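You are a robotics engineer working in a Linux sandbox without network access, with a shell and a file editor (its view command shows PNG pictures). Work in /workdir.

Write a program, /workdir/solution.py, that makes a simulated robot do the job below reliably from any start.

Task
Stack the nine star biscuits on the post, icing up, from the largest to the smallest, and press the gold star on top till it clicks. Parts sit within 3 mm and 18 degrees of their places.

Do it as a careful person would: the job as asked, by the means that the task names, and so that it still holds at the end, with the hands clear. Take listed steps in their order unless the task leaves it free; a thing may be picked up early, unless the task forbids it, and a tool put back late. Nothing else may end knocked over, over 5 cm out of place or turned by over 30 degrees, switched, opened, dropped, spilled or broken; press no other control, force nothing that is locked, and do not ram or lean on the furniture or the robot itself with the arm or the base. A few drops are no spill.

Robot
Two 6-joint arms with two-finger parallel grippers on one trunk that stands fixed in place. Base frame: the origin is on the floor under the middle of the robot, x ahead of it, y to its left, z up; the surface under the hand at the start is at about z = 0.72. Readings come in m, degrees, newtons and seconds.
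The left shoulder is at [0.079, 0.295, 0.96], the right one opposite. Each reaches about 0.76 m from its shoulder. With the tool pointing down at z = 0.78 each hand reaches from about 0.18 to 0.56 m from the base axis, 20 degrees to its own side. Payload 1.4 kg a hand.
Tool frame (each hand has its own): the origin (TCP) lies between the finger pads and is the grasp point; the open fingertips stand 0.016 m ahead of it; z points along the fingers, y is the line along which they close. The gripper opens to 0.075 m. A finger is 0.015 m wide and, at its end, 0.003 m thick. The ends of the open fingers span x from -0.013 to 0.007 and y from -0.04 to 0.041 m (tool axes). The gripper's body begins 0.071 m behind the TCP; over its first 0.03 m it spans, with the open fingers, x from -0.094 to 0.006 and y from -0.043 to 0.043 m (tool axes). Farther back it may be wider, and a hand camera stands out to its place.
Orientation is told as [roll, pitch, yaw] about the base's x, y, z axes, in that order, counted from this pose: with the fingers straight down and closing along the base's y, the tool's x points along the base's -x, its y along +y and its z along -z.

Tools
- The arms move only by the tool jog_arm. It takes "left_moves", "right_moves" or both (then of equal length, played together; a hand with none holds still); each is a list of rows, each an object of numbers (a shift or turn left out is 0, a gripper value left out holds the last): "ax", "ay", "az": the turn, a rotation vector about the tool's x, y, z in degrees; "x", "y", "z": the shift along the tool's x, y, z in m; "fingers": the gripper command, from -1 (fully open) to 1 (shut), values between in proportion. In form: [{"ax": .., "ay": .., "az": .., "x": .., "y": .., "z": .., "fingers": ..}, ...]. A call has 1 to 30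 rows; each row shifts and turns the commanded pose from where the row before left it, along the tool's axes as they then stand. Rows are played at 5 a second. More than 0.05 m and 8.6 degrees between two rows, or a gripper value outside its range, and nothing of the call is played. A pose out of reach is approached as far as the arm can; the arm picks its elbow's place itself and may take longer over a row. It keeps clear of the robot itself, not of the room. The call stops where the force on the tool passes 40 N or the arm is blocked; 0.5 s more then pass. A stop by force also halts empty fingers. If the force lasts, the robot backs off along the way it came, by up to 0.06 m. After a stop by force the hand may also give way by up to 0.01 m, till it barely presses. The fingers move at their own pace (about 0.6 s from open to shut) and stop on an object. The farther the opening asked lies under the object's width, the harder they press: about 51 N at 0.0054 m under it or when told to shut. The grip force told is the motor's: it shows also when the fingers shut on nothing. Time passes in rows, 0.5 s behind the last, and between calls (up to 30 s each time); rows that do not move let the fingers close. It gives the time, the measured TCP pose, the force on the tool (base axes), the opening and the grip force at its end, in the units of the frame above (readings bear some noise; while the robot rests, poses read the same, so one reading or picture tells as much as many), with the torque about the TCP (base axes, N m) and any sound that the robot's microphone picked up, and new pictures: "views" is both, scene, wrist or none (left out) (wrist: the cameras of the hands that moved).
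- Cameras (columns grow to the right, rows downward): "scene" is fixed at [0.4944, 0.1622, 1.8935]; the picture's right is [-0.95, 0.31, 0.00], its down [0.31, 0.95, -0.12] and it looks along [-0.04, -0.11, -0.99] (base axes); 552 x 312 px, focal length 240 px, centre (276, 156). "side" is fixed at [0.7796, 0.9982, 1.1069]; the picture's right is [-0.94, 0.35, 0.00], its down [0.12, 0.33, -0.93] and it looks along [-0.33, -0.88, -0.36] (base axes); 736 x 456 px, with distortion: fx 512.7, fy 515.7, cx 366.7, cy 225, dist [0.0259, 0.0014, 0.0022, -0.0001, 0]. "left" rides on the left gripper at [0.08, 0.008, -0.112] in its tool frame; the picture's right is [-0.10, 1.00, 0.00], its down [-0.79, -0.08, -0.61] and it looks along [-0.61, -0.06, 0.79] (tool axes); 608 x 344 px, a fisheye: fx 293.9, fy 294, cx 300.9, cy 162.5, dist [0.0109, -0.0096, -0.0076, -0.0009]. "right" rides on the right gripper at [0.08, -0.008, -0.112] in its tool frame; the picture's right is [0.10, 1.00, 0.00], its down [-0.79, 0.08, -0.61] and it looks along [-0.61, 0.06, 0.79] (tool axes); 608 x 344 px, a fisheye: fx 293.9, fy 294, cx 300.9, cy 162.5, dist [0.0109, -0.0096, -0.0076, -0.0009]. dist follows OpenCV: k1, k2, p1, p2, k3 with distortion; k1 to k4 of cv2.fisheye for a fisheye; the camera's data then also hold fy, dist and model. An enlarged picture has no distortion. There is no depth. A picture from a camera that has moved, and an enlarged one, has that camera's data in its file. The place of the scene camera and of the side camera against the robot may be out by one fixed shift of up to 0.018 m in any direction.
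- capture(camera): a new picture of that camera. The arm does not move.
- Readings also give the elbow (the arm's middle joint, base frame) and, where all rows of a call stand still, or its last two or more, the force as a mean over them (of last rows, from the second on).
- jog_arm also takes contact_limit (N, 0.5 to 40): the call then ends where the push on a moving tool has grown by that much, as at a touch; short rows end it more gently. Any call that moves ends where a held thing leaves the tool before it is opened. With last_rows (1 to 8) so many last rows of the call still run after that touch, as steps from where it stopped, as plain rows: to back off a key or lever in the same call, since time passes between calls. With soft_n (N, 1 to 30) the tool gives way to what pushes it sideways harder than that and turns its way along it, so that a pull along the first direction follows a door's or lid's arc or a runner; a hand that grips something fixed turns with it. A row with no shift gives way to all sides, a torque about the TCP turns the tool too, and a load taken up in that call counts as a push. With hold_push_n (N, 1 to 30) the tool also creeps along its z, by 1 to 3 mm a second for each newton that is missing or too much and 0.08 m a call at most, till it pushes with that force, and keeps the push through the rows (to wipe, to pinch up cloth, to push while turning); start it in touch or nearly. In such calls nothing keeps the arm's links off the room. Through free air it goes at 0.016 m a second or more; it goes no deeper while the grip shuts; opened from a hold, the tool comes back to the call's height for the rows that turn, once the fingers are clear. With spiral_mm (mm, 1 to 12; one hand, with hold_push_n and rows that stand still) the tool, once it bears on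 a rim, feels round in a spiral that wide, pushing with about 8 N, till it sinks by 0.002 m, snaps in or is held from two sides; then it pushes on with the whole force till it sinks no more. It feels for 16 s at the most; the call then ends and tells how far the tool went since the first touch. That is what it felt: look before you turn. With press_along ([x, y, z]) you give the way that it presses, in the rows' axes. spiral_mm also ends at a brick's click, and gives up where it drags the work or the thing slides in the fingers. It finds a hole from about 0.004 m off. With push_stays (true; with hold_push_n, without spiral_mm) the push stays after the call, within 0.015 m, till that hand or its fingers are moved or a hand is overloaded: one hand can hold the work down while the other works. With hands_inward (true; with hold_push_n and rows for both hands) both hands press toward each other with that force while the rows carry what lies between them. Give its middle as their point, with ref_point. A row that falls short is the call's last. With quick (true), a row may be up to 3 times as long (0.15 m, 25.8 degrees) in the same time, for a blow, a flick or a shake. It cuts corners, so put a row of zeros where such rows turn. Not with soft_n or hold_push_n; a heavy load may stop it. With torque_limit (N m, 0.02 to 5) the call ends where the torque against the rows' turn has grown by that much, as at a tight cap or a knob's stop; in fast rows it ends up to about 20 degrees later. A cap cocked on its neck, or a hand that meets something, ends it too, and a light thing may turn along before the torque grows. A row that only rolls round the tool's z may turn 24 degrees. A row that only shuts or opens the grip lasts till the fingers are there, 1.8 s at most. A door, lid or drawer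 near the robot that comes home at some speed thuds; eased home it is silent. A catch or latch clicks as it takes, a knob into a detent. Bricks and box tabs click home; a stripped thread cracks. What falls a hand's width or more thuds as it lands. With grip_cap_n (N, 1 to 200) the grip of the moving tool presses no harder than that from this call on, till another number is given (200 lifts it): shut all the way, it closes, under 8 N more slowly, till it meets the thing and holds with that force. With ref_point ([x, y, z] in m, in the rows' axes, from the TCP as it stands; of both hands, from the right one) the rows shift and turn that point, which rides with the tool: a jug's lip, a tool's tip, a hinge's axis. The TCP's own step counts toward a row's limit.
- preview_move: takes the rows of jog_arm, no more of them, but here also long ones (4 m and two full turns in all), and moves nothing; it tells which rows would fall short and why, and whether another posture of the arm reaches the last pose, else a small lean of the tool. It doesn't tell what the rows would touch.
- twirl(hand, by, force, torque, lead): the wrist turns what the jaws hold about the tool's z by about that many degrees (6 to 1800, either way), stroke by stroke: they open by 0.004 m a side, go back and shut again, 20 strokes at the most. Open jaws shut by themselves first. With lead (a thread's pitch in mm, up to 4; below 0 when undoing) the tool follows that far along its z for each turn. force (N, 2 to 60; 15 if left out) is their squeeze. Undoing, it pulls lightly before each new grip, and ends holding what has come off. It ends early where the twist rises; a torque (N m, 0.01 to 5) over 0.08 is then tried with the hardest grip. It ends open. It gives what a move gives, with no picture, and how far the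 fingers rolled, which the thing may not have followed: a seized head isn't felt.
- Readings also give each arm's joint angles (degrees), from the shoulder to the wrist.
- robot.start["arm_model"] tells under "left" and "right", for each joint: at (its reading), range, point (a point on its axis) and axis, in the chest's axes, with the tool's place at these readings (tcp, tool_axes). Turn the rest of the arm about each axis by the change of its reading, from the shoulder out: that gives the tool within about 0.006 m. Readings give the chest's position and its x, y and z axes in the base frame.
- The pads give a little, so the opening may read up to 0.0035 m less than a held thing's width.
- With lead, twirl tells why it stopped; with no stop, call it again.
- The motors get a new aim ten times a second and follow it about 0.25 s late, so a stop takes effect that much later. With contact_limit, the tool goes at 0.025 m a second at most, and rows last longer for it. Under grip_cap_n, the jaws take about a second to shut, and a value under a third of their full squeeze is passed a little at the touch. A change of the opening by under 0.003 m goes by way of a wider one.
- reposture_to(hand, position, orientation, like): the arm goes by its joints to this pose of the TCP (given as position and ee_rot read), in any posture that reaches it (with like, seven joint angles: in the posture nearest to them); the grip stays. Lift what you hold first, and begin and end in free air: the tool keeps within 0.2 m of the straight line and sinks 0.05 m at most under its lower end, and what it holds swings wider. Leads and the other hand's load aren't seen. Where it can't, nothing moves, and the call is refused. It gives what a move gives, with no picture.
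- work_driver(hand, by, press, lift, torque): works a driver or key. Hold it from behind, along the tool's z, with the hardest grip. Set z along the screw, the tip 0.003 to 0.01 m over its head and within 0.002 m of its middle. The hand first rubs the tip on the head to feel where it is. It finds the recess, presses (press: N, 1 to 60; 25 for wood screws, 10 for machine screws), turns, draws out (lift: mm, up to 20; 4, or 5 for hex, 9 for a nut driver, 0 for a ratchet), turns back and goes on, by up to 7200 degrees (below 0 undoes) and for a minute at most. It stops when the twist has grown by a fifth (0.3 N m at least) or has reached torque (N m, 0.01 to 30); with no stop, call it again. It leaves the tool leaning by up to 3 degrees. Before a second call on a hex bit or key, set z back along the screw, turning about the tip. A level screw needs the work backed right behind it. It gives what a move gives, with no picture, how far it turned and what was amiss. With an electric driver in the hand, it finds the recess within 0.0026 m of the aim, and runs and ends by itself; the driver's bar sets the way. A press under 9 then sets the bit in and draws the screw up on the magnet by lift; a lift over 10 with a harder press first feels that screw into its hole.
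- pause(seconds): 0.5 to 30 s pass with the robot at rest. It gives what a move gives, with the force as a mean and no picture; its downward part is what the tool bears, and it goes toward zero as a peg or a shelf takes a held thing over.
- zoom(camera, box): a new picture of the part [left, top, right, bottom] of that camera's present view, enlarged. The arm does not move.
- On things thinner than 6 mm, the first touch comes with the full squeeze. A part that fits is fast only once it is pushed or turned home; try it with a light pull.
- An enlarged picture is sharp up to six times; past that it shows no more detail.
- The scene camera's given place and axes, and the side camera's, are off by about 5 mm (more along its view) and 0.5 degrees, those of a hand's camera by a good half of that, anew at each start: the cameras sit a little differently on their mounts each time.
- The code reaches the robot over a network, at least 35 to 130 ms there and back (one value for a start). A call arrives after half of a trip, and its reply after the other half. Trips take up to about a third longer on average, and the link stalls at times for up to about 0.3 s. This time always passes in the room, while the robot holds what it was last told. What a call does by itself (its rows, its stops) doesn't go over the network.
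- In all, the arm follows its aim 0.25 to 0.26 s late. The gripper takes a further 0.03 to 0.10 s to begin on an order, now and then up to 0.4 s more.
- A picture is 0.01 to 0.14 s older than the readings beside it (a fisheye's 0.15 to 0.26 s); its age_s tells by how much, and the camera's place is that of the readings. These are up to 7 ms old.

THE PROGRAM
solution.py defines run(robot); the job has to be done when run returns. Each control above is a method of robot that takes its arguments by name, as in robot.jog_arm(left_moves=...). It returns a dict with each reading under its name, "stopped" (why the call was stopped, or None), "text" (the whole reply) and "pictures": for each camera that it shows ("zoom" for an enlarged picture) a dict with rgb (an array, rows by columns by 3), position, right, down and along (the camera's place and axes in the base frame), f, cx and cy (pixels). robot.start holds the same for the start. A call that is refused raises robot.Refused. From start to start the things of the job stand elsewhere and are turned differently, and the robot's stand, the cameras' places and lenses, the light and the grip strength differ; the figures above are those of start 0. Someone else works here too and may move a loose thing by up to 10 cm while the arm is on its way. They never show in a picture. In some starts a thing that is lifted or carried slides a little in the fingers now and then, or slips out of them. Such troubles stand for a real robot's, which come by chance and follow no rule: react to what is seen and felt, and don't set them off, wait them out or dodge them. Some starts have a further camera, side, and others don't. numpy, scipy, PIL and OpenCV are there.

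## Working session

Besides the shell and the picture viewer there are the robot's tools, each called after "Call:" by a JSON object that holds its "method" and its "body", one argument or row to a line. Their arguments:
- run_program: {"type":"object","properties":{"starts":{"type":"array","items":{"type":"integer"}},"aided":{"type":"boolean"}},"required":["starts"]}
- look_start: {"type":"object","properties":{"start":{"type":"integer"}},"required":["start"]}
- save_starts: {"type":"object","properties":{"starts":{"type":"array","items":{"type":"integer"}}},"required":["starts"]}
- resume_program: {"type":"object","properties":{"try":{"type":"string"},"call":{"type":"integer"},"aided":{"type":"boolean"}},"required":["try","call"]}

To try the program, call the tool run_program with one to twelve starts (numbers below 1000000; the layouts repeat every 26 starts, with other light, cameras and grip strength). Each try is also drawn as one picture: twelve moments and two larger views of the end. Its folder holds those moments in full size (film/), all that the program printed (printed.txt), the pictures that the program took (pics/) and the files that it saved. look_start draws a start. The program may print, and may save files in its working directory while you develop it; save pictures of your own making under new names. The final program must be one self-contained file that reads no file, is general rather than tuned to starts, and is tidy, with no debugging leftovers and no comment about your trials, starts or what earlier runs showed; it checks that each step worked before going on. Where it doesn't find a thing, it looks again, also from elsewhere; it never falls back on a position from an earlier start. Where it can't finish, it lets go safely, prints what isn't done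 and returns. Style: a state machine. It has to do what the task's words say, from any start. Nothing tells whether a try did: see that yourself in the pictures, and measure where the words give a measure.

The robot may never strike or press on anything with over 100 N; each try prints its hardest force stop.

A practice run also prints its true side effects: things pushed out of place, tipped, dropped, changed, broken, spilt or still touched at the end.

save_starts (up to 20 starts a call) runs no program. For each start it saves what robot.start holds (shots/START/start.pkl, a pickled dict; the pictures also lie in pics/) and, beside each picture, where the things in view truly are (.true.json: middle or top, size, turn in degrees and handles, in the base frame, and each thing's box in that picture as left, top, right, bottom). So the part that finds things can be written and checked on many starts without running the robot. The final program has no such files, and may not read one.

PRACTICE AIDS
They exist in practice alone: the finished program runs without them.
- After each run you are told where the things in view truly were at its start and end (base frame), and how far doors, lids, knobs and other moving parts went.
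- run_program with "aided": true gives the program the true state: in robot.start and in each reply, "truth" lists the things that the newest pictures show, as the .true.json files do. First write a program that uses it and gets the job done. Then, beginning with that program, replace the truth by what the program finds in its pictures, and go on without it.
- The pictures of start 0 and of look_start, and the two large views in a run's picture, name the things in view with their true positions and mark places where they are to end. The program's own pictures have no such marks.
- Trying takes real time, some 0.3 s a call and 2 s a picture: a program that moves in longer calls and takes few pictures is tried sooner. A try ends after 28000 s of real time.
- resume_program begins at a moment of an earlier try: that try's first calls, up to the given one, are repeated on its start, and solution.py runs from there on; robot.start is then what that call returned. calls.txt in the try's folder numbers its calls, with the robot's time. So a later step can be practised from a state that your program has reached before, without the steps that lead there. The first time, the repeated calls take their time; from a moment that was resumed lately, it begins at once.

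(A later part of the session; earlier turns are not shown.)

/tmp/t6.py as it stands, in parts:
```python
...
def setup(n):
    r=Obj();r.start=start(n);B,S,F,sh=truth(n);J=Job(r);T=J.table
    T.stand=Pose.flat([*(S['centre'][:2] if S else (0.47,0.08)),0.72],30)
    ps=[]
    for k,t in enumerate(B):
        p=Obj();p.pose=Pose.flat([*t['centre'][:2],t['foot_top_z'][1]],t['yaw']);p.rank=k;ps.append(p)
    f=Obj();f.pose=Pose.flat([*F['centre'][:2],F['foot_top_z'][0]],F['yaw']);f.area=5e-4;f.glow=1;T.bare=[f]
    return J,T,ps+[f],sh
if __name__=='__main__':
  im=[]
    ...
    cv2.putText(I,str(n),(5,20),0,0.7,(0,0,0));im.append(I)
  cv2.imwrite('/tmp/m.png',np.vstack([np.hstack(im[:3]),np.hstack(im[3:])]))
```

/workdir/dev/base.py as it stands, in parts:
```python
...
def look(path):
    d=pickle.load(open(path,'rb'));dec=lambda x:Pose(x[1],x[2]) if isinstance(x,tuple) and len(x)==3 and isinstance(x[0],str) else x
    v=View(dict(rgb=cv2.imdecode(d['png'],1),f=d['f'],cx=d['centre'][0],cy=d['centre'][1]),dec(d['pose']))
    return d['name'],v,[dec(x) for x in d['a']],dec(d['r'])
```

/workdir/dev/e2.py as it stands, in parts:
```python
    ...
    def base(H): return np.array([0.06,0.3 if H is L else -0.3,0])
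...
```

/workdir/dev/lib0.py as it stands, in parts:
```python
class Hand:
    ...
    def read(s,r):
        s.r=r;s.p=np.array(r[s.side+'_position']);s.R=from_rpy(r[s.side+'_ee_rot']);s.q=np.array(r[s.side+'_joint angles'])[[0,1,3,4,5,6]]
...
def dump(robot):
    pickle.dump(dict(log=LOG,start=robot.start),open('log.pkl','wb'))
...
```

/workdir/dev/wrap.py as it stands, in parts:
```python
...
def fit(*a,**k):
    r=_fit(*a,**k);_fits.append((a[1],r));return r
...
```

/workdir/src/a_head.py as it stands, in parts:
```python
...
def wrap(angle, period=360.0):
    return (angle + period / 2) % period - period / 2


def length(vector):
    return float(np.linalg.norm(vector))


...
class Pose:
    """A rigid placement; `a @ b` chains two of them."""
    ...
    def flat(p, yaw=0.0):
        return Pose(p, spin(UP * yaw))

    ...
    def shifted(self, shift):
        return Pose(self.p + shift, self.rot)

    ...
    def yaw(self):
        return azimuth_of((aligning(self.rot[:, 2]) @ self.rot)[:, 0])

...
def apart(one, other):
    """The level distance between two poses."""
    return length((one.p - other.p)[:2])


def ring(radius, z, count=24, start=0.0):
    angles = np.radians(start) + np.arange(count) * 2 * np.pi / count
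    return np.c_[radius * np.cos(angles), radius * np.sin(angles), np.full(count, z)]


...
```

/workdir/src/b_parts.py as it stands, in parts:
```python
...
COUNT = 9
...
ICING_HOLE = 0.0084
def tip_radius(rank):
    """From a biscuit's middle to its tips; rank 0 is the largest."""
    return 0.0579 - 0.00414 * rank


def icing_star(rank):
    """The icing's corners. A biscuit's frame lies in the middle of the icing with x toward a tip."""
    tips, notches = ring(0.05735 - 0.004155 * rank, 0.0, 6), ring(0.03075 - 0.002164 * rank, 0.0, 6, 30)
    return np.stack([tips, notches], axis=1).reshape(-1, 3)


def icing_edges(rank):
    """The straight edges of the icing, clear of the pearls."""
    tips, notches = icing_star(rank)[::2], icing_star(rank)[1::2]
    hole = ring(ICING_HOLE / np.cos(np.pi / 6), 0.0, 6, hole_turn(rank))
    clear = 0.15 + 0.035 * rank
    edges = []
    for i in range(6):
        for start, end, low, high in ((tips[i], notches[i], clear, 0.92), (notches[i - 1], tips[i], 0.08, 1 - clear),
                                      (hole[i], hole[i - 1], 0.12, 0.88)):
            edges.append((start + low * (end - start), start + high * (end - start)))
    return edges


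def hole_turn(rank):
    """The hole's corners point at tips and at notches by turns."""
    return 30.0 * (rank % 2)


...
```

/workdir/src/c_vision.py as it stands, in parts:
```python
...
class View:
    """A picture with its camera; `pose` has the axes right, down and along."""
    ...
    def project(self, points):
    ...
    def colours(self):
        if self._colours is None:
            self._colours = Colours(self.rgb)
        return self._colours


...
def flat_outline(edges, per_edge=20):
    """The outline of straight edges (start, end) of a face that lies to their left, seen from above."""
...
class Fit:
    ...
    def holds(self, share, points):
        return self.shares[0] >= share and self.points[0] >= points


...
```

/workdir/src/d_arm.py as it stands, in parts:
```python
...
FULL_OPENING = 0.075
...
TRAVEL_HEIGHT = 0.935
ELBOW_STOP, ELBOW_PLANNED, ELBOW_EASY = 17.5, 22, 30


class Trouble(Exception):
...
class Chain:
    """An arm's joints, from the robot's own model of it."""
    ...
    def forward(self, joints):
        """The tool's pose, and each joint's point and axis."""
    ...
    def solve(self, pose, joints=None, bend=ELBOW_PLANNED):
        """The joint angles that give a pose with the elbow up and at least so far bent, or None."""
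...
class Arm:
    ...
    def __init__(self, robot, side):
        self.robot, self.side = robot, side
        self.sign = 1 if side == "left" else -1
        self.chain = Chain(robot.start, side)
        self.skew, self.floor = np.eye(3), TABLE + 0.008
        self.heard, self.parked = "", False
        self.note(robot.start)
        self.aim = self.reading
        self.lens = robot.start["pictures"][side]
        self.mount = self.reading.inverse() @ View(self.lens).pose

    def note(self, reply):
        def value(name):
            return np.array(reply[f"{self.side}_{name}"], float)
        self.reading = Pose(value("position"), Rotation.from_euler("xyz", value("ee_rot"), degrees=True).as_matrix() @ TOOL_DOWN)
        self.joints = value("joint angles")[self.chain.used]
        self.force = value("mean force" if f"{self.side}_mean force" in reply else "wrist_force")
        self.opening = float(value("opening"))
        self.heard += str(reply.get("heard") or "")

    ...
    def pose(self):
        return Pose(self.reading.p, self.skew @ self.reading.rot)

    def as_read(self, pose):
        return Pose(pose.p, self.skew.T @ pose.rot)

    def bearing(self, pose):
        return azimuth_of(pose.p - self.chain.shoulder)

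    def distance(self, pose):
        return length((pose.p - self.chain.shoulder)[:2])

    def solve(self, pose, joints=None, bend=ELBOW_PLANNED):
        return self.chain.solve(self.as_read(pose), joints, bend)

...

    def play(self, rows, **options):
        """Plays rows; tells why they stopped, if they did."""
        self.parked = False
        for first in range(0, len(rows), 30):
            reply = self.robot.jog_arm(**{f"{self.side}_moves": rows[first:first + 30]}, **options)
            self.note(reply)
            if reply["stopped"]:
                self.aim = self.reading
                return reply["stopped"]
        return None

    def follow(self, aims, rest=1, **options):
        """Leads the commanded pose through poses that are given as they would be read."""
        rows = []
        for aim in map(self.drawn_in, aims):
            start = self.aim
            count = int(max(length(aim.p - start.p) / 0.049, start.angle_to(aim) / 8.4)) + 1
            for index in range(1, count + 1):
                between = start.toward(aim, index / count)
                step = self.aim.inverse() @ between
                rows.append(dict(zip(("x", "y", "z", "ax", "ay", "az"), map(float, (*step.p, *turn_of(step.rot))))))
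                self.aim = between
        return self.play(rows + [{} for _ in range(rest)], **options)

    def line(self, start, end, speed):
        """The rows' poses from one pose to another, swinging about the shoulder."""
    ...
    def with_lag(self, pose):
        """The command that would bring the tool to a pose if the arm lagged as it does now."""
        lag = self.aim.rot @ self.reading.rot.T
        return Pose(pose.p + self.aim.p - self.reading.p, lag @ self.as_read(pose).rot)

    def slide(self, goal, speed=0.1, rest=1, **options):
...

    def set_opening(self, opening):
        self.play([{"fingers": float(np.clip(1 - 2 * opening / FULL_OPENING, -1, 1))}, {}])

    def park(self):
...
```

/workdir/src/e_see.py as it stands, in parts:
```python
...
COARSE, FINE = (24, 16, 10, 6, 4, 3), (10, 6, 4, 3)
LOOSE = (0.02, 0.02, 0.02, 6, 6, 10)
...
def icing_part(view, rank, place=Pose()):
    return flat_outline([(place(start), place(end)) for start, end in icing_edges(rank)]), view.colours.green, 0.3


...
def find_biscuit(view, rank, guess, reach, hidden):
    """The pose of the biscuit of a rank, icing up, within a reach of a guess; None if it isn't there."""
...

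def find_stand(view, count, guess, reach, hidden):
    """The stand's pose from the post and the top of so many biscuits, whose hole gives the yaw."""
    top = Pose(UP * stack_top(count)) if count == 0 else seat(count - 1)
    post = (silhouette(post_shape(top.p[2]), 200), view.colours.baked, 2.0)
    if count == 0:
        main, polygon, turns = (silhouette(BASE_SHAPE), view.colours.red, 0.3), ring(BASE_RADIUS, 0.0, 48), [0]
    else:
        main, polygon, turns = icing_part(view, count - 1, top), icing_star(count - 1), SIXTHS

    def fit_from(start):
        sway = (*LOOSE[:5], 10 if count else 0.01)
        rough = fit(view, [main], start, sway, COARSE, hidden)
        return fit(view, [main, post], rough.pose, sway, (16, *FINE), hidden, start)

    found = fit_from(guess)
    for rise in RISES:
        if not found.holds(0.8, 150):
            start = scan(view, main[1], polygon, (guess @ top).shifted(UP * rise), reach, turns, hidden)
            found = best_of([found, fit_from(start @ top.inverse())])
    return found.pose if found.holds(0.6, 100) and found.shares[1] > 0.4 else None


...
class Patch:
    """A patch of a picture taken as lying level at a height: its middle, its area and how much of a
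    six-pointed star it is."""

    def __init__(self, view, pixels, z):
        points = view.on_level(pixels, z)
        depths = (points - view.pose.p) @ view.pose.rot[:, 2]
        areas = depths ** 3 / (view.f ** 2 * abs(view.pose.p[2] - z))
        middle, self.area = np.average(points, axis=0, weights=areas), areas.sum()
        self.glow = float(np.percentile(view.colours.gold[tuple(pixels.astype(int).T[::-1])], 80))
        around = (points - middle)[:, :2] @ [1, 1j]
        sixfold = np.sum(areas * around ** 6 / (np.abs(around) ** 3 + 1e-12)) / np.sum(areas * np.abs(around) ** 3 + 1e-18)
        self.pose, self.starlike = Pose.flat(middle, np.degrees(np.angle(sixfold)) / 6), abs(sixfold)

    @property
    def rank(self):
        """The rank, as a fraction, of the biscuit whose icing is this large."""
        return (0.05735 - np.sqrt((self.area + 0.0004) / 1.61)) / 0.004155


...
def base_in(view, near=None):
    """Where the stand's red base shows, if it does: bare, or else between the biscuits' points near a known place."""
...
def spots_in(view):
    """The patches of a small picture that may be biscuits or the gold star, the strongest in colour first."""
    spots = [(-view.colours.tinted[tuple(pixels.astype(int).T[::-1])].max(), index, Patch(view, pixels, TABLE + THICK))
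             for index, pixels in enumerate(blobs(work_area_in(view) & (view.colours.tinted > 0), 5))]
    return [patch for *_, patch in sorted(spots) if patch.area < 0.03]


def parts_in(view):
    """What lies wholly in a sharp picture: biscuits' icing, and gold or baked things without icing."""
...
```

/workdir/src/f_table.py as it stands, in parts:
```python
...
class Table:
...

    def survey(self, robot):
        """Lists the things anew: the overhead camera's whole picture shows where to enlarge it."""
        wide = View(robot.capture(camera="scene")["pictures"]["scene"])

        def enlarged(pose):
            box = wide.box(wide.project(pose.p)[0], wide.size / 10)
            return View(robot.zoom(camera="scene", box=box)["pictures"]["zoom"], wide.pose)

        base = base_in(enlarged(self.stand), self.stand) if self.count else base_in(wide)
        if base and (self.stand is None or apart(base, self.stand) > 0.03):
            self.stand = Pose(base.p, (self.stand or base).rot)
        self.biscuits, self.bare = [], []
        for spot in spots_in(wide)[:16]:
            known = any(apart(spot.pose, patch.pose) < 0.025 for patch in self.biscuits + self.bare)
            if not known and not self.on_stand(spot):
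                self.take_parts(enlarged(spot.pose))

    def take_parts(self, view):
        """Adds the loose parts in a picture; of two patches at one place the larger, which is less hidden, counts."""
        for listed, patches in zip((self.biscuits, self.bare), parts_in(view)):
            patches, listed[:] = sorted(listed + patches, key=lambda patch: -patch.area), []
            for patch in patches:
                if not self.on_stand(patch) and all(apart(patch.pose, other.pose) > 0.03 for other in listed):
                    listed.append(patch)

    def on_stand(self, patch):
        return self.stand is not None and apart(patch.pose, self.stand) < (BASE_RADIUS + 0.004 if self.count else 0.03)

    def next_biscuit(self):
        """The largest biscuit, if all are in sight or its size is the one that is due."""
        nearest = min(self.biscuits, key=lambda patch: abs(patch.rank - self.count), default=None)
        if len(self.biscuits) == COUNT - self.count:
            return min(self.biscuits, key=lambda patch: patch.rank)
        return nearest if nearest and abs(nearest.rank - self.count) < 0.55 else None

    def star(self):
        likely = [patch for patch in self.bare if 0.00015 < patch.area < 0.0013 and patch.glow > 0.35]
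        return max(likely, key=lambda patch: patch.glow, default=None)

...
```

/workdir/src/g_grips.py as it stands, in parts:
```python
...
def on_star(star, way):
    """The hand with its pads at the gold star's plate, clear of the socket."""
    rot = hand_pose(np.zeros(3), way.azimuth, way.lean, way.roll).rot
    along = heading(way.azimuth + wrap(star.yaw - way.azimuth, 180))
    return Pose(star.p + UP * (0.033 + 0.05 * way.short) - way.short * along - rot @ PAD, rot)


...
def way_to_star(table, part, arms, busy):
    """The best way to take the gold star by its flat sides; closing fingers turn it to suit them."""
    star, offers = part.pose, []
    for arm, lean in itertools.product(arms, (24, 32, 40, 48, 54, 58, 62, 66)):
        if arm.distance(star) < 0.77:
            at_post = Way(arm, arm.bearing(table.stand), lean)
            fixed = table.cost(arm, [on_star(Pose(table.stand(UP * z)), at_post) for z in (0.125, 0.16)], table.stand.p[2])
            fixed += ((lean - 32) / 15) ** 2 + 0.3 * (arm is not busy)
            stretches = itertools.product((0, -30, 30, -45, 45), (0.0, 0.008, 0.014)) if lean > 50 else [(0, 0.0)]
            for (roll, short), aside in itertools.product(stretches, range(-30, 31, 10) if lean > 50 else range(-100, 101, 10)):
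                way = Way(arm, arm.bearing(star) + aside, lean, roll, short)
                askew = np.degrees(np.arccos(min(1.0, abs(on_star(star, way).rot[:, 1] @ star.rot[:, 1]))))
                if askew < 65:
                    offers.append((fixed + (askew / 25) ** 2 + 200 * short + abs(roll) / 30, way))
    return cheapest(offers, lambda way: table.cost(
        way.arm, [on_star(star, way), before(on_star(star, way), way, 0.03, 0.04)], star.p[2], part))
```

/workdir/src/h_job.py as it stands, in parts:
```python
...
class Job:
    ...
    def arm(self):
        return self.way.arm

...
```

```bash
cd /workdir && cat > /tmp/t7.py <<'E'
exec(open('/tmp/t6.py').read().split("if __name__")[0])
im=[]
for n in range(26):
    J,T,ps,sh=setup(n)
    D=[min(a.distance(p.pose) for a in J.arms) for p in ps]
    far=[k for k in range(10) if D[k]>0.685]
    if not far: continue
    print(n,[(k,round(D[k],3)) for k in far])
    I=np.full((330,480,3),255,np.uint8);px=lambda q:(int(240-q[1]*340),int(320-q[0]*340))
    for s in sh:
        c=Pose.flat(s['centre'],s['yaw'])(np.array([(1,1,0),(1,-1,0),(-1,-1,0),(-1,1,0)])*[0.19,0.11,0]);cv2.polylines(I,[np.array([px(q) for q in c])],True,(90,90,90))
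    for j,q in enumerate(ps[:9]):
        cv2.polylines(I,[np.array([px(u) for u in q.pose(icing_star(j))])],True,(0,0,255) if j in far else (0,150,0));cv2.putText(I,str(j),px(q.pose.p),0,0.4,(0,0,0))
    cv2.line(I,px(ps[9].pose([0.02,0,0])),px(ps[9].pose([-0.02,0,0])),(0,0,255) if 9 in far else (0,180,230),3);cv2.circle(I,px(T.stand.p),19,(0,0,150))
    for a in J.arms: cv2.circle(I,px(a.chain.shoulder),4,(0,0,0),-1);cv2.circle(I,px(a.chain.shoulder),238,(255,150,150))
    cv2.putText(I,str(n),(5,20),0,0.7,(0,0,0));im.append(I)
while len(im)%4: im.append(im[0]*0)
cv2.imwrite('/tmp/m.png',np.vstack([np.hstack(im[i:i+4]) for i in range(0,len(im),4)]))
E
python3 /tmp/t7.py; sed -n 1,200p runs/023_start2/printed.txt | tail -32
```

```text
2 [(3, 0.732)]
5 [(9, 0.738)]
6 [(9, 0.699)]
9 [(9, 0.721)]
10 [(0, 0.686), (6, 0.703)]
14 [(0, 0.694), (6, 0.711)]
15 [(8, 0.714)]
16 [(9, 0.687)]
19 [(6, 0.722)]
0s prepare k=0 left az=0 lean=0.0 r0 s0 open=75.0 calls=0
   calibrate left True [-3.2  1.   6. ]
   calibrate right True [-0.5 -1.1  8.5]
15s survey k=0 left az=0 lean=0.0 r0 s0 open=75.0 calls=6
   stand [510.8 -55.2 720. ] ranks [0.02, 0.95, 2.03, 3.18, 4.2, 5.07, 5.93, 6.94, 7.8] bare [(543, 0.99, [0.53, -0.44])]
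15s inspect k=0 left az=0 lean=0.0 r0 s0 open=75.0 calls=15
   [0] stand [0.86, 0.89] 231 [ 6.5  2.2 18.6] [ 1.1 -4.5  0. ]
   [1] yaw [0.89] 372 31.79795309409396
ramp 6 [ -0.2  -2.9 119.8  17.3  89.    0.2]
end ramp 34
54s scout k=3 right az=-14 lean=36 r0 s90 open=75.0 calls=47
   [2] biscuit [0.96] 347 [ 13.  -22.1  10. ] [-4.9 -0.3  2.2]
57s pull k=3 right az=-14 lean=36 r0 s90 open=75.0 calls=49
   [3] biscuit [0.99] 356 [-9.5  1.1  6.1] [-0.5  1.1 -0.5]
   [4] biscuit [0.98] 354 [ 3.8 -7.3 -0.8] [-0.5 -0.5 -0. ]
     at [ 0.1 -0.5 -0. ] lag [-1.4 -0.9 -5.3] F [-1.2  0.5  0.8] [87.4 32.7  0.3]
     at [-11.3  -0.   -5. ] lag [-2.  -0.9 -1.3] F [ 2.2 -1.  -0.7] [83.  42.8 -4.7]
     at [-21.9  -0.2   1.6] lag [-3.8 -0.7 -3.9] F [ 1.6 -0.1  0.3] [ 78.   52.8 -11. ]
     at [-35.6   0.5   1.5] lag [-3.9 -1.2 -6.3] F [ 1.4 -0.9  0.5] [ 74.2  61.  -15.2]
     at [-46.8   0.3  -2.5] lag [-4.6 -1.5 -4.8] F [-0.2  0.1 -0.3] [ 72.1  65.9 -17.3]
     at [-60.   -0.3  -2.9] lag [-4.  -1.2 -2.9] F [ 1.8 -0.1  0.6] [ 69.4  71.7 -20. ]
   [5] biscuit [0.94] 340 [48.5 -7.1  0.9] [-0.2 -0.1  9. ]
way now None
end 80.3 65
```

View /tmp/m.png

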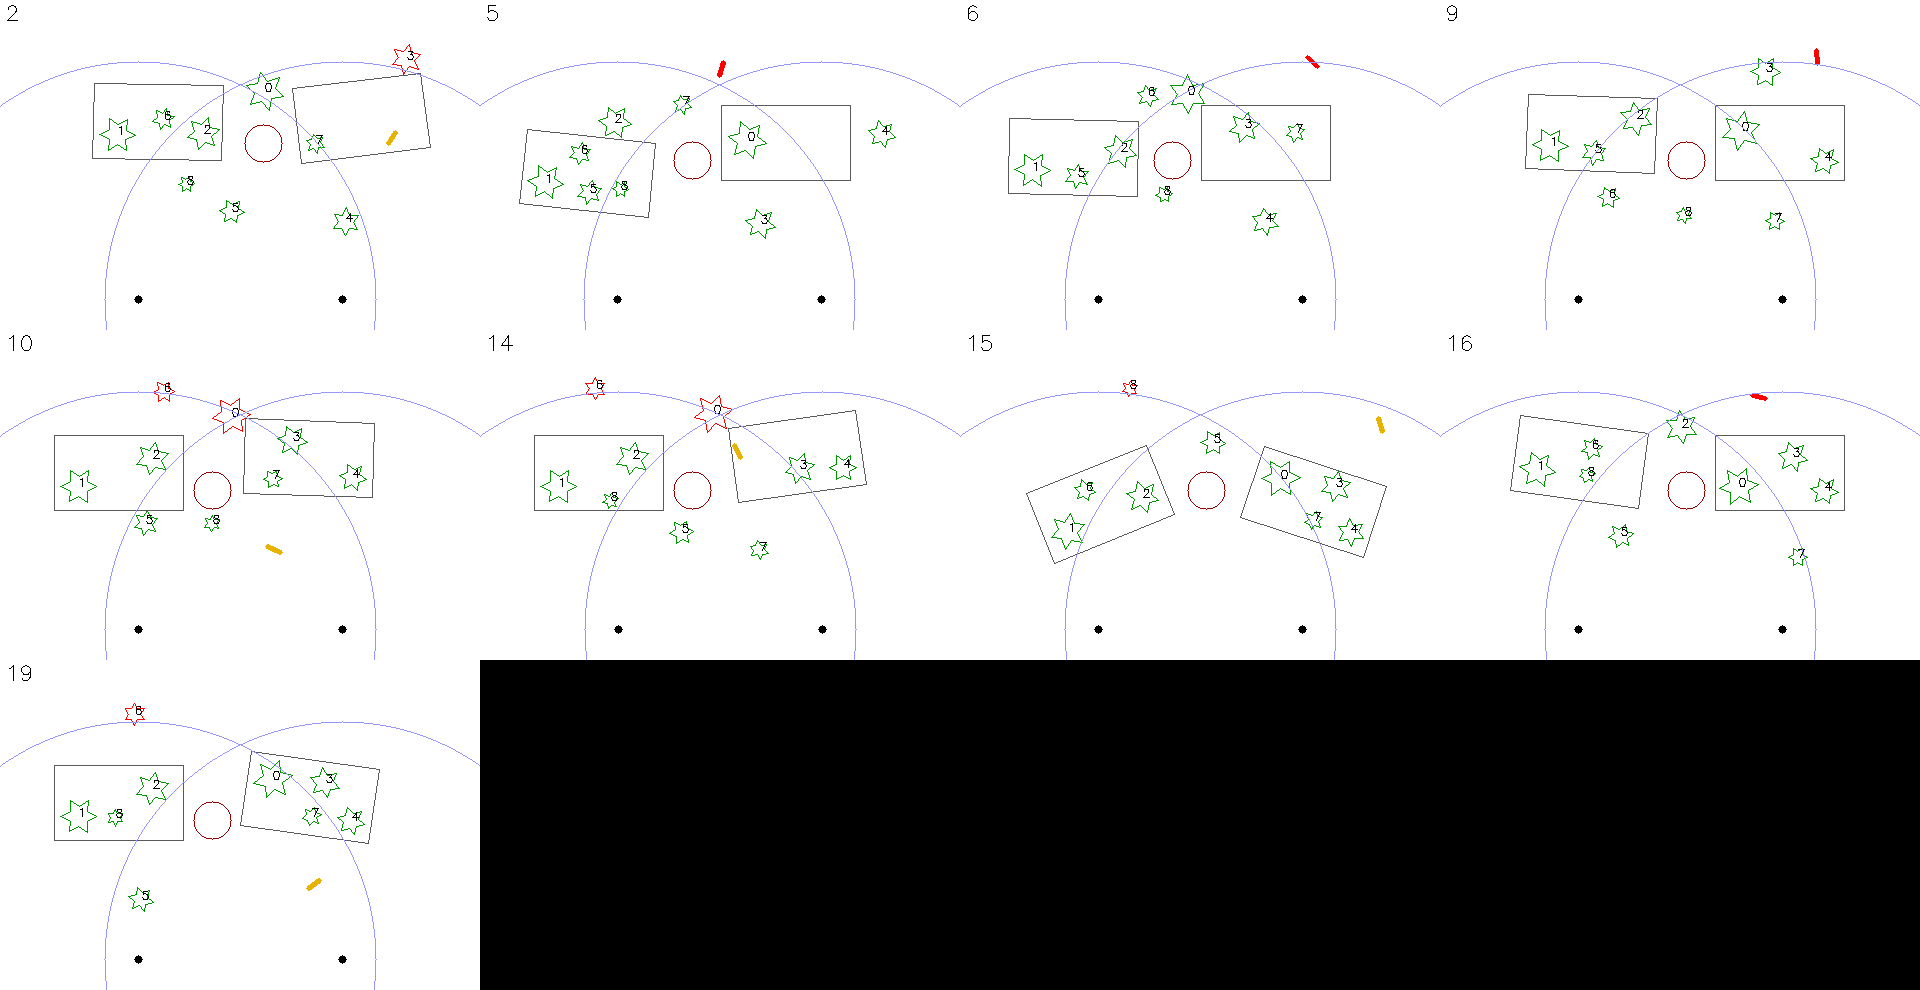

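```bash
cd /workdir && ls runs/*/moves.pkl; cat > /tmp/f2.py <<'E'
exec(open('/workdir/dev/base.py').read())
np.set_printoptions(precision=2,suppress=True,linewidth=220)
data=[]
for f in sorted(glob.glob('runs/*/moves.pkl')):
    try: M,S=pickle.load(open(f,'rb'))
    except Exception as e: continue
    C={s:Chain(S,s) for s in('left','right')}
    for side in C:
        seq=[]
        for m in M:
            if m[0]!=side: continue
            c=C[side];q=c.solve(Pose(m[4],m[5]),m[6].copy(),2);a=c.solve(Pose(m[2],m[3]),m[6].copy(),2)
            if q is not None and a is not None: seq.append((a,q,m[8],m[9],c))
        data.append(seq)
pickle.dump(data,open('/tmp/f2.pkl','wb'))
def score(h,show=False):
    E=[];J=[]
    for seq in data:
        s=np.zeros(6)
        for (a0,q0,r0,n0,c),(a1,q1,r1,n1,_) in zip(seq,seq[1:]):
            s1=np.clip(s+(a1-a0)/np.maximum(h,1e-6),-1,1)
            if np.abs(a1-a0).max()<10 and r0 and r1:
                pred=a1-((a0-q0)+h*(s1-s));J.append(pred-q1);E.append(length(c.forward(pred)[0].p-c.forward(q1)[0].p)*1000)
            s=s1
    return np.array(E),np.array(J)
for k in (0,0.1,0.15,0.2,0.25,0.3,0.4):
    E,J=score(np.full(6,k));print(k,len(E),np.sqrt((J**2).mean(0)),np.percentile(E,[50,90]))
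E
python3 /tmp/f2.py
```

```text
runs/023_start15/moves.pkl
runs/023_start19/moves.pkl
runs/023_start2/moves.pkl
runs/023_start5/moves.pkl
runs/023_start9/moves.pkl
0 82 [0.13 0.34 0.52 0.38 0.2  0.16] [1.5  5.61]
0.1 82 [0.12 0.28 0.49 0.36 0.19 0.15] [1.41 3.54]
0.15 82 [0.12 0.27 0.48 0.36 0.2  0.14] [1.41 3.34]
0.2 82 [0.12 0.25 0.47 0.36 0.2  0.15] [1.3  3.33]
0.25 82 [0.12 0.24 0.46 0.37 0.21 0.15] [1.46 3.5 ]
0.3 82 [0.12 0.23 0.46 0.37 0.21 0.15] [1.44 3.73]
0.4 82 [0.13 0.22 0.45 0.38 0.21 0.15] [1.75 5.53]
```

```bash
cd /workdir && cat runs/023_start5/printed.txt | tail -8; cat runs/023_start9/printed.txt | tail -22; cat > /tmp/t8.py <<'E'
exec(open('/tmp/t6.py').read().split("if __name__")[0])
for n in (5,9):
  for dz in (0,-0.01,0.015):
    J,T,ps,sh=setup(n);T.count=9;T.biscuits=[];p=ps[9];p0=p.pose
    for d in (-0.01,0,0.01,0.02,0.03):
        p.pose=p0.shifted(np.array([d,0,dz]));t0=time.time()
        w=way_to_star(T,p,J.arms,J.arms[1])
        print(n,dz,d,[round(a.distance(p.pose),3) for a in J.arms],w and (w.arm.side,round(w.azimuth-w.arm.bearing(p.pose)),round(wrap(w.azimuth-p.pose.yaw,180)),w[2:]),round(time.time()-t0,1))
E
python3 /tmp/t8.py
```

```text
16s inspect k=0 left az=0 lean=0.0 r0 s0 open=75.1 calls=14
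   [0] stand [0.75, 0.91] 168 [-5.8 10.2 -0.6] [-2.4  1.8  0. ]
   [1] yaw [0.94] 451 30.374874466328638
26s scout k=9 right az=23 lean=46 r0 s90 open=75.1 calls=18
   [2] star [0.97] 224 [ -2.3  10.1 -12.8] [-1.   0.8 10.3]
35s approach_star k=9 right az=23 lean=46 r0 s90 open=45.0 calls=22
approach_star: the gold star is out of reach
end 35.2 22
   [5] star [0.96] 106 [-0.1  0.8 -2.5] [ 0.8 -0.4 -0. ]
   [6] stand [0.0] 0 None
Traceback (most recent call last):
  File "solution.py", line 1451, in run
    try: Job(Counted(robot)).run();print('end',_T[0],CALLS[0])
         ~~~~~~~~~~~~~~~~~~~~~~~^^
  File "solution.py", line 1090, in run
    state = state()
  File "solution.py", line 1473, in carry
    T.stand=a.level_by(find_stand(view,0,T.stand,0.05,a.fingers_in(view)));print('held',J.held.p*1000,(a.pose@J.held).tilt)
            ~~~~~~~~~~^^^^^^^^^^^^^^^^^^^^^^^^^^^^^^^^^^^^^^^^^^^^^^^^^^^^
  File "solution.py", line 672, in level_by
    in_tool = self.pose.inverse() @ seen
              ~~~~~~~~~~~~~~~~~~~~^~~~~~
  File "solution.py", line 64, in __matmul__
    return Pose(self.rot @ other.p + self.p, self.rot @ other.rot)
                           ^^^^^^^
AttributeError: 'NoneType' object has no attribute 'p'
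5 0 -0.01 [0.734, 0.729] ('right', -10, 32, (62, 30, 0.008)) 5.3
5 0 0 [0.743, 0.738] ('right', -10, 32, (62, 45, 0.014)) 7.1
5 0 0.01 [0.752, 0.748] None 8.2
5 0 0.02 [0.761, 0.757] None 9.5
5 0 0.03 [0.77, 0.766] None 4.0
5 -0.01 -0.01 [0.734, 0.729] ('right', -10, 32, (62, 30, 0.008)) 5.6
5 -0.01 0 [0.743, 0.738] ('right', -10, 32, (66, 45, 0.008)) 7.9
5 -0.01 0.01 [0.752, 0.748] None 8.3
5 -0.01 0.02 [0.761, 0.757] None 6.8
5 -0.01 0.03 [0.77, 0.766] None 3.1
5 0.015 -0.01 [0.734, 0.729] ('right', -10, 32, (62, 45, 0.0)) 3.4
5 0.015 0 [0.743, 0.738] ('right', -10, 32, (62, 45, 0.014)) 5.5
5 0.015 0.01 [0.752, 0.748] ('right', -10, 31, (66, 45, 0.014)) 5.4
5 0.015 0.02 [0.761, 0.757] None 4.3
5 0.015 0.03 [0.77, 0.766] None 2.0
9 0 -0.01 [0.994, 0.711] ('right', 10, -3, (58, 0, 0.008)) 0.4
9 0 0 [1.001, 0.721] ('right', 10, -3, (58, 0, 0.014)) 0.9
9 0 0.01 [1.008, 0.731] ('right', 10, -3, (62, -30, 0.008)) 1.7
9 0 0.02 [1.016, 0.741] ('right', 10, -3, (62, -45, 0.014)) 2.5
9 0 0.03 [1.023, 0.751] None 2.6
9 -0.01 -0.01 [0.994, 0.711] ('right', 10, -3, (58, 0, 0.008)) 0.3
9 -0.01 0 [1.001, 0.721] ('right', 0, -13, (58, 0, 0.014)) 0.6
9 -0.01 0.01 [1.008, 0.731] ('right', 10, -3, (62, -30, 0.008)) 1.2
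9 -0.01 0.02 [1.016, 0.741] ('right', 10, -3, (66, -45, 0.008)) 2.3
9 -0.01 0.03 [1.023, 0.751] None 3.0
9 0.015 -0.01 [0.994, 0.711] ('right', 0, -13, (58, 0, 0.0)) 0.4
9 0.015 0 [1.001, 0.721] ('right', 10, -3, (58, 0, 0.014)) 0.8
9 0.015 0.01 [1.008, 0.731] ('right', 0, -13, (62, -30, 0.008)) 1.4
9 0.015 0.02 [1.016, 0.741] ('right', 10, -3, (62, -45, 0.014)) 2.2
9 0.015 0.03 [1.023, 0.751] ('right', 10, -3, (66, -45, 0.014)) 3.0
```

```bash
cd /workdir && python3 - <<'E'
import re
def sub(f,a,b,n=1):
    s=open(f).read();assert s.count(a)>=1,(f,a);open(f,'w').write(s.replace(a,b,n))
# hole check and count of the stack
sub('src/b_parts.py','''    hole = ring(ICING_HOLE / np.cos(np.pi / 6), 0.0, 6, hole_turn(rank))
    clear = 0.15 + 0.035 * rank
    edges = []
    for i in range(6):
        for start, end, low, high in ((tips[i], notches[i], clear, 0.92), (notches[i - 1], tips[i], 0.08, 1 - clear),
                                      (hole[i], hole[i - 1], 0.12, 0.88)):
            edges.append((start + low * (end - start), start + high * (end - start)))
    return edges
''','''    hole = ring(ICING_HOLE / np.cos(np.pi / 6), 0.0, 6, hole_turn(rank))
    clear = 0.15 + 0.035 * rank
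    sides = [(tips[i], notches[i], clear, 0.92) for i in range(6)] + [(notches[i - 1], tips[i], 0.08, 1 - clear) for i in range(6)]
    sides += [(hole[i], hole[i - 1], 0.12, 0.88) for i in range(6)]
    return [(start + low * (end - start), start + high * (end - start)) for start, end, low, high in sides]
''')
sub('src/b_parts.py','"""The straight edges of the icing, clear of the pearls."""','"""The straight edges of the icing, clear of the pearls; the last six lie round the hole."""')
sub('src/e_see.py','''def find_stand(view, count, guess, reach, hidden):
    """The stand's pose from the post and the top of so many biscuits, whose hole gives the yaw."""''','''def hole_share(view, rank, pose, hidden):
    """How well the hole suits a rank: all holes are of one size, and those of neighbours differ in their turn."""
    parts = [(flat_outline(icing_edges(rank)[-6:]), view.colours.green, 0.3)]
    return fit(view, parts, pose, (0.0002, 0.0002, 0.0002, 0.1, 0.1, 0.1), (3, 3), hidden).shares[0]


def fit_stand(view, count, guess, reach, hidden):
    """Fits the post and the top of so many biscuits, whose hole gives the yaw."""''')
sub('src/e_see.py','''    return found.pose if found.holds(0.6, 100) and found.shares[1] > 0.4 else None
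''','''    return found if found.holds(0.6, 100) and found.shares[1] > 0.4 else None


def find_stand(view, count, guess, reach, hidden):
    found = fit_stand(view, count, guess, reach, hidden)
    return found and found.pose
''')
E
cat > /tmp/d3.py <<'E'
exec(open('/workdir/dev/base.py').read())
import collections
fs=sorted(glob.glob('runs/02[0-3]_*/look_*.pkl'));nb=ns=0
for f in fs:
    name,v,a,r=look(f)
    if name=='find_biscuit' and a[2]>0 and r is not None and nb<60:
        nb+=1
        if nb%2: continue
        k=a[0];out=[]
        for kk in (k-2,k-1,k,k+1,k+2):
            if 0<=kk<9:
                p=find_biscuit(v,kk,a[1],0.04,a[3]);out.append('-' if p is None else f'{hole_share(v,kk,p,a[3]):.2f}'+('*' if kk==k else ''))
        print(f[5:],k,a[2],out,flush=True)
    if name=='find_stand' and r is not None and a[2]==0.015 and ns<14:
        ns+=1;k=a[0];out=[]
        for kk in (k-1,k,k+1):
            if kk<10:
                p=fit_stand(v,kk,a[1],0.05,a[3]);out.append('-' if p is None else f'{p.shares.round(2).tolist()} dz{(p.pose.p[2]-r.p[2])*1000:.0f}')
        print(f[5:],'stand',k,out,flush=True)
E
timeout 550 python3 /tmp/d3.py
```

```text
020_start19/look_003.pkl 6 0.03 ['-', '-', '1.00*', '0.40', '-']
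020_start2/look_002.pkl 3 0.04 ['0.67', '0.68', '1.00*', '0.72', '0.64']
020_start2/look_004.pkl 3 0.04 ['-', '0.71', '1.00*', '0.73', '0.53']
022_start21/look_015.pkl 0 0.01 ['1.00*', '0.68', '0.66']
022_start21/look_017.pkl 0 0.04 ['1.00*', '0.73', '0.88']
022_start21/look_021.pkl 1 0.04 ['0.63', '1.00*', '0.73', '0.78']
022_start21/look_023.pkl 1 0.02 ['0.59', '1.00*', '0.72', '0.77']
022_start21/look_025.pkl 1 0.01 ['-', '0.83*', '-', '-']
022_start21/look_028.pkl 1 0.04 ['0.63', '0.98*', '0.77', '0.90']
022_start21/look_031.pkl 1 0.02 ['0.68', '1.00*', '0.93', '0.87']
022_start21/look_033.pkl 3 0.01 ['0.63', '0.53', '0.99*', '0.57', '0.20']
022_start21/look_035.pkl 3 0.04 ['0.65', '0.74', '1.00*', '0.73', '0.55']
022_start21/look_038.pkl 3 0.02 ['0.67', '0.70', '1.00*', '0.72', '0.63']
022_start21/look_040.pkl 3 0.01 ['-', '-', '0.75*', '0.68', '0.57']
023_start15/look_002.pkl 8 0.04 ['-', '0.07', '1.00*']
023_start15/look_004.pkl 8 0.01 ['-', '-', '1.00*']
023_start2/look_002.pkl 3 0.04 ['0.33', '0.47', '1.00*', '0.57', '0.33']
023_start2/look_004.pkl 3 0.01 ['-', '0.32', '1.00*', '0.41', '-']
```

```bash
cd /workdir && python3 - <<'E'
def sub(f,a,b,n=1):
    s=open(f).read();assert s.count(a)>=1,(f,a);open(f,'w').write(s.replace(a,b,n))
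s=open('src/e_see.py').read()
i=s.index('def hole_share');j=s.index('def fit_stand')
s=s[:i]+'''def rank_of(view, rank, pose, hidden):
    """A rank, or its neighbour if that suits a biscuit clearly better: all holes are of one size and turned by turns."""
    def share(other):
        start = Pose(view.pose.p + (pose.p - view.pose.p) * tip_radius(other) / tip_radius(rank), pose.rot)
        return fit(view, [icing_part(view, other)], start, LOOSE, FINE, hidden).shares[0] + 0.08 * (other == rank)
    return max(range(max(rank - 1, 0), min(rank + 2, COUNT)), key=share)


'''+s[j:]
open('src/e_see.py','w').write(s)
sub('src/b_parts.py','"""The straight edges of the icing, clear of the pearls; the last six lie round the hole."""','"""The straight edges of the icing, clear of the pearls."""')
sub('src/e_see.py','''    """A patch of a picture taken as lying level at a height: its middle, its area and how much of a
    six-pointed star it is."""
''','''    """A patch of a picture taken as lying level at a height: its pose as a six-pointed star, its area,
    how golden it is and the rank, as a fraction, of the biscuit whose icing is this large."""
''')
sub('src/e_see.py','''        sixfold = np.sum(areas * around ** 6 / (np.abs(around) ** 3 + 1e-12)) / np.sum(areas * np.abs(around) ** 3 + 1e-18)
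        self.pose, self.starlike = Pose.flat(middle, np.degrees(np.angle(sixfold)) / 6), abs(sixfold)

    @property
    def rank(self):
        """The rank, as a fraction, of the biscuit whose icing is this large."""
        return (0.05735 - np.sqrt((self.area + 0.0004) / 1.61)) / 0.004155
''','''        sixfold = np.sum(areas * around ** 6 / (np.abs(around) ** 3 + 1e-12))
        self.pose = Pose.flat(middle, np.degrees(np.angle(sixfold)) / 6)
        self.rank = (0.05735 - np.sqrt((self.area + 0.0004) / 1.61)) / 0.004155
''')
# friction
sub('src/d_arm.py','ELBOW_STOP, ELBOW_PLANNED, ELBOW_EASY = 17.5, 22, 30\n','ELBOW_STOP, ELBOW_PLANNED, ELBOW_EASY = 17.5, 22, 30\nFRICTION = np.array([0.1, 0.27, 0.2, 0.2, 0.1, 0.1])\n')
sub('src/d_arm.py','''        self.aim = self.reading
        self.lens''','''        self.aim, self.drag = self.reading, np.zeros(6)
        self.lens''')
sub('src/d_arm.py','''    def play(self, rows, **options):''','''    def joints_for(self, aim):
        joints = self.chain.solve(aim, self.joints, 2)
        return self.joints if joints is None else joints

    def play(self, rows, **options):''')
sub('src/d_arm.py','''            start = self.aim
            count =''','''            start = self.aim
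            self.drag = np.clip(self.drag + self.joints_for(aim) - self.joints_for(start), -FRICTION, FRICTION)
            count =''')
sub('src/d_arm.py','''        """The command that would bring the tool to a pose if the arm lagged as it does now."""
        lag = self.aim.rot @ self.reading.rot.T
        return Pose(pose.p + self.aim.p - self.reading.p, lag @ self.as_read(pose).rot)
''','''        """The command that brings the tool to a pose: the arm lags as now, but friction drags the other way on joints that turn back."""
        lag = self.aim.rot @ self.reading.rot.T
        aim = Pose(pose.p + self.aim.p - self.reading.p, lag @ self.as_read(pose).rot)
        joints = self.chain.solve(aim, self.joints, 2)
        if joints is None:
            return aim
        turn = joints - self.joints_for(self.aim)
        return self.chain.forward(joints + (FRICTION * np.sign(turn) - self.drag) * np.minimum(1, np.abs(turn) / 0.2))[0]
''')
sub('src/d_arm.py','''        self.force = value("mean force" if f"{self.side}_mean force" in reply else "wrist_force")
''','')
sub('src/d_arm.py','''    def set_opening(self, opening):
        self.play([{"fingers": float(np.clip(1 - 2 * opening / FULL_OPENING, -1, 1))}, {}])
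''','''    def relax(self):
        """Stops bearing on anything."""
        self.follow([self.reading], 2)

    def set_opening(self, opening):
        """Moves the fingers and waits till they rest."""
        rows = [{"fingers": float(np.clip(1 - 2 * opening / FULL_OPENING, -1, 1))}, {}]
        for _ in range(3):
            last = self.opening
            self.play(rows)
            if abs(self.opening - opening) < 0.0008 or abs(self.opening - last) < 0.0005:
                break
            rows = [{}]
''')
# table
s=open('src/f_table.py').read()
i=s.index('    def survey(self, robot)');j=s.index('    def take_parts')
s=s[:i]+'''    def survey(self, robot, parts=True):
        """Finds the stand and lists the parts anew: the overhead camera's whole picture shows where to enlarge it."""
        wide = View(robot.capture(camera="scene")["pictures"]["scene"])

        def enlarged(pose):
            box = wide.box(wide.project(pose.p)[0], wide.size / 10)
            return View(robot.zoom(camera="scene", box=box)["pictures"]["zoom"], wide.pose)

        self.take_stand(enlarged(self.stand) if self.count else wide)
        if parts:
            self.biscuits, self.bare = [], []
            for spot in spots_in(wide)[:16]:
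                known = any(apart(spot.pose, patch.pose) < 0.025 for patch in self.biscuits + self.bare)
                if not known and not self.on_stand(spot):
                    self.take_parts(enlarged(spot.pose))

    def take_stand(self, view):
        base = base_in(view, self.stand if self.count else None)
        if base and (self.stand is None or apart(base, self.stand) > 0.03):
            self.stand = Pose(base.p, (self.stand or base).rot)

'''+s[j:]
s=s.replace('''    def on_stand(self, patch):''','''    def take_missing(self, view):
        """Adds what is missing from a slanting picture, in which sizes are too rough to tell ranks."""
        if self.stand is None:
            self.take_stand(view)
        known = [patch.pose for patch in self.biscuits] + [self.stand] * bool(self.count)
        icings, bare = ([patch for patch in patches if all(apart(patch.pose, pose) > 0.06 for pose in known)]
                        for patches in parts_in(view))
        if self.count == COUNT:
            self.bare += bare
        elif icings and self.next_part() is None:
            self.biscuits.append(min(icings, key=lambda patch: abs(patch.rank - self.count)))
            self.biscuits[-1].rank = self.count

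    def on_stand(self, patch):''')
s=s.replace('''    def next_biscuit(self):
        """The largest biscuit, if all are in sight or its size is the one that is due."""
''','''    def next_part(self):
        """The largest biscuit, if all are in sight or its size is the one that is due; at last the gold star."""
        if self.count == COUNT:
            return self.star()
''')
open('src/f_table.py','w').write(s)
sub('src/g_grips.py','(0.0, 0.008, 0.014))','(0.0, 0.008, 0.014, 0.018, 0.022))')
sub('src/g_grips.py','if arm.distance(star) < 0.77:','if arm.distance(star) < 0.78:')
sub('src/g_grips.py','UP * (0.033 + 0.05 * way.short)','UP * (0.033 - 0.04 * way.short)')
E
grep -n "starlike\|\.force" src/*.py; sed -n 1,12p runs/023_start9/printed.txt | cut -c1-200; sed -n 12,20p runs/023_start9/printed.txt | cut -c1-200
```

```text
0s prepare k=0 left az=0 lean=0.0 r0 s0 open=75.0 calls=0
   calibrate left True [-3.3 -0.2  4.2]
   calibrate right True [ 7.2 -2.2 -5.1]
15s survey k=0 left az=0 lean=0.0 r0 s0 open=75.0 calls=6
   stand [470.5 -20.5 720. ] ranks [-0.08, 0.9, 1.89, 2.97, 4.0, 4.93, 5.91, 6.94, 7.86] bare [(588, 0.93, [0.78, -0.4])]
15s inspect k=0 left az=0 lean=0.0 r0 s0 open=75.0 calls=15
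   [0] stand [0.83, 0.89] 230 [-0.7  8.  11.5] [ 2. -2.  0.]
   [1] yaw [0.87] 351 30.532683971543328
22s scout k=9 right az=-8 lean=46 r0 s90 open=75.0 calls=18
   [2] star [0.98] 213 [-0.2 -4.4  1.3] [-2.  -0.4  4.5]
28s approach_star k=9 right az=-8 lean=46 r0 s90 open=44.9 calls=21
   [3] star [0.8] 179 [-1.6  1.2  3. ] [ 0.1 -0.2  0.2]
   [3] star [0.8] 179 [-1.6  1.2  3. ] [ 0.1 -0.2  0.2]
32s pick_star k=9 right az=-8 lean=58 r0 s8 open=44.9 calls=24
   [4] star [0.73] 165 [-0.9 -0.9  0.5] [-0.1  0.4  0.1]
   [5] star [0.96] 106 [-0.1  0.8 -2.5] [ 0.8 -0.4 -0. ]
   [6] stand [0.0] 0 None
Traceback (most recent call last):
```

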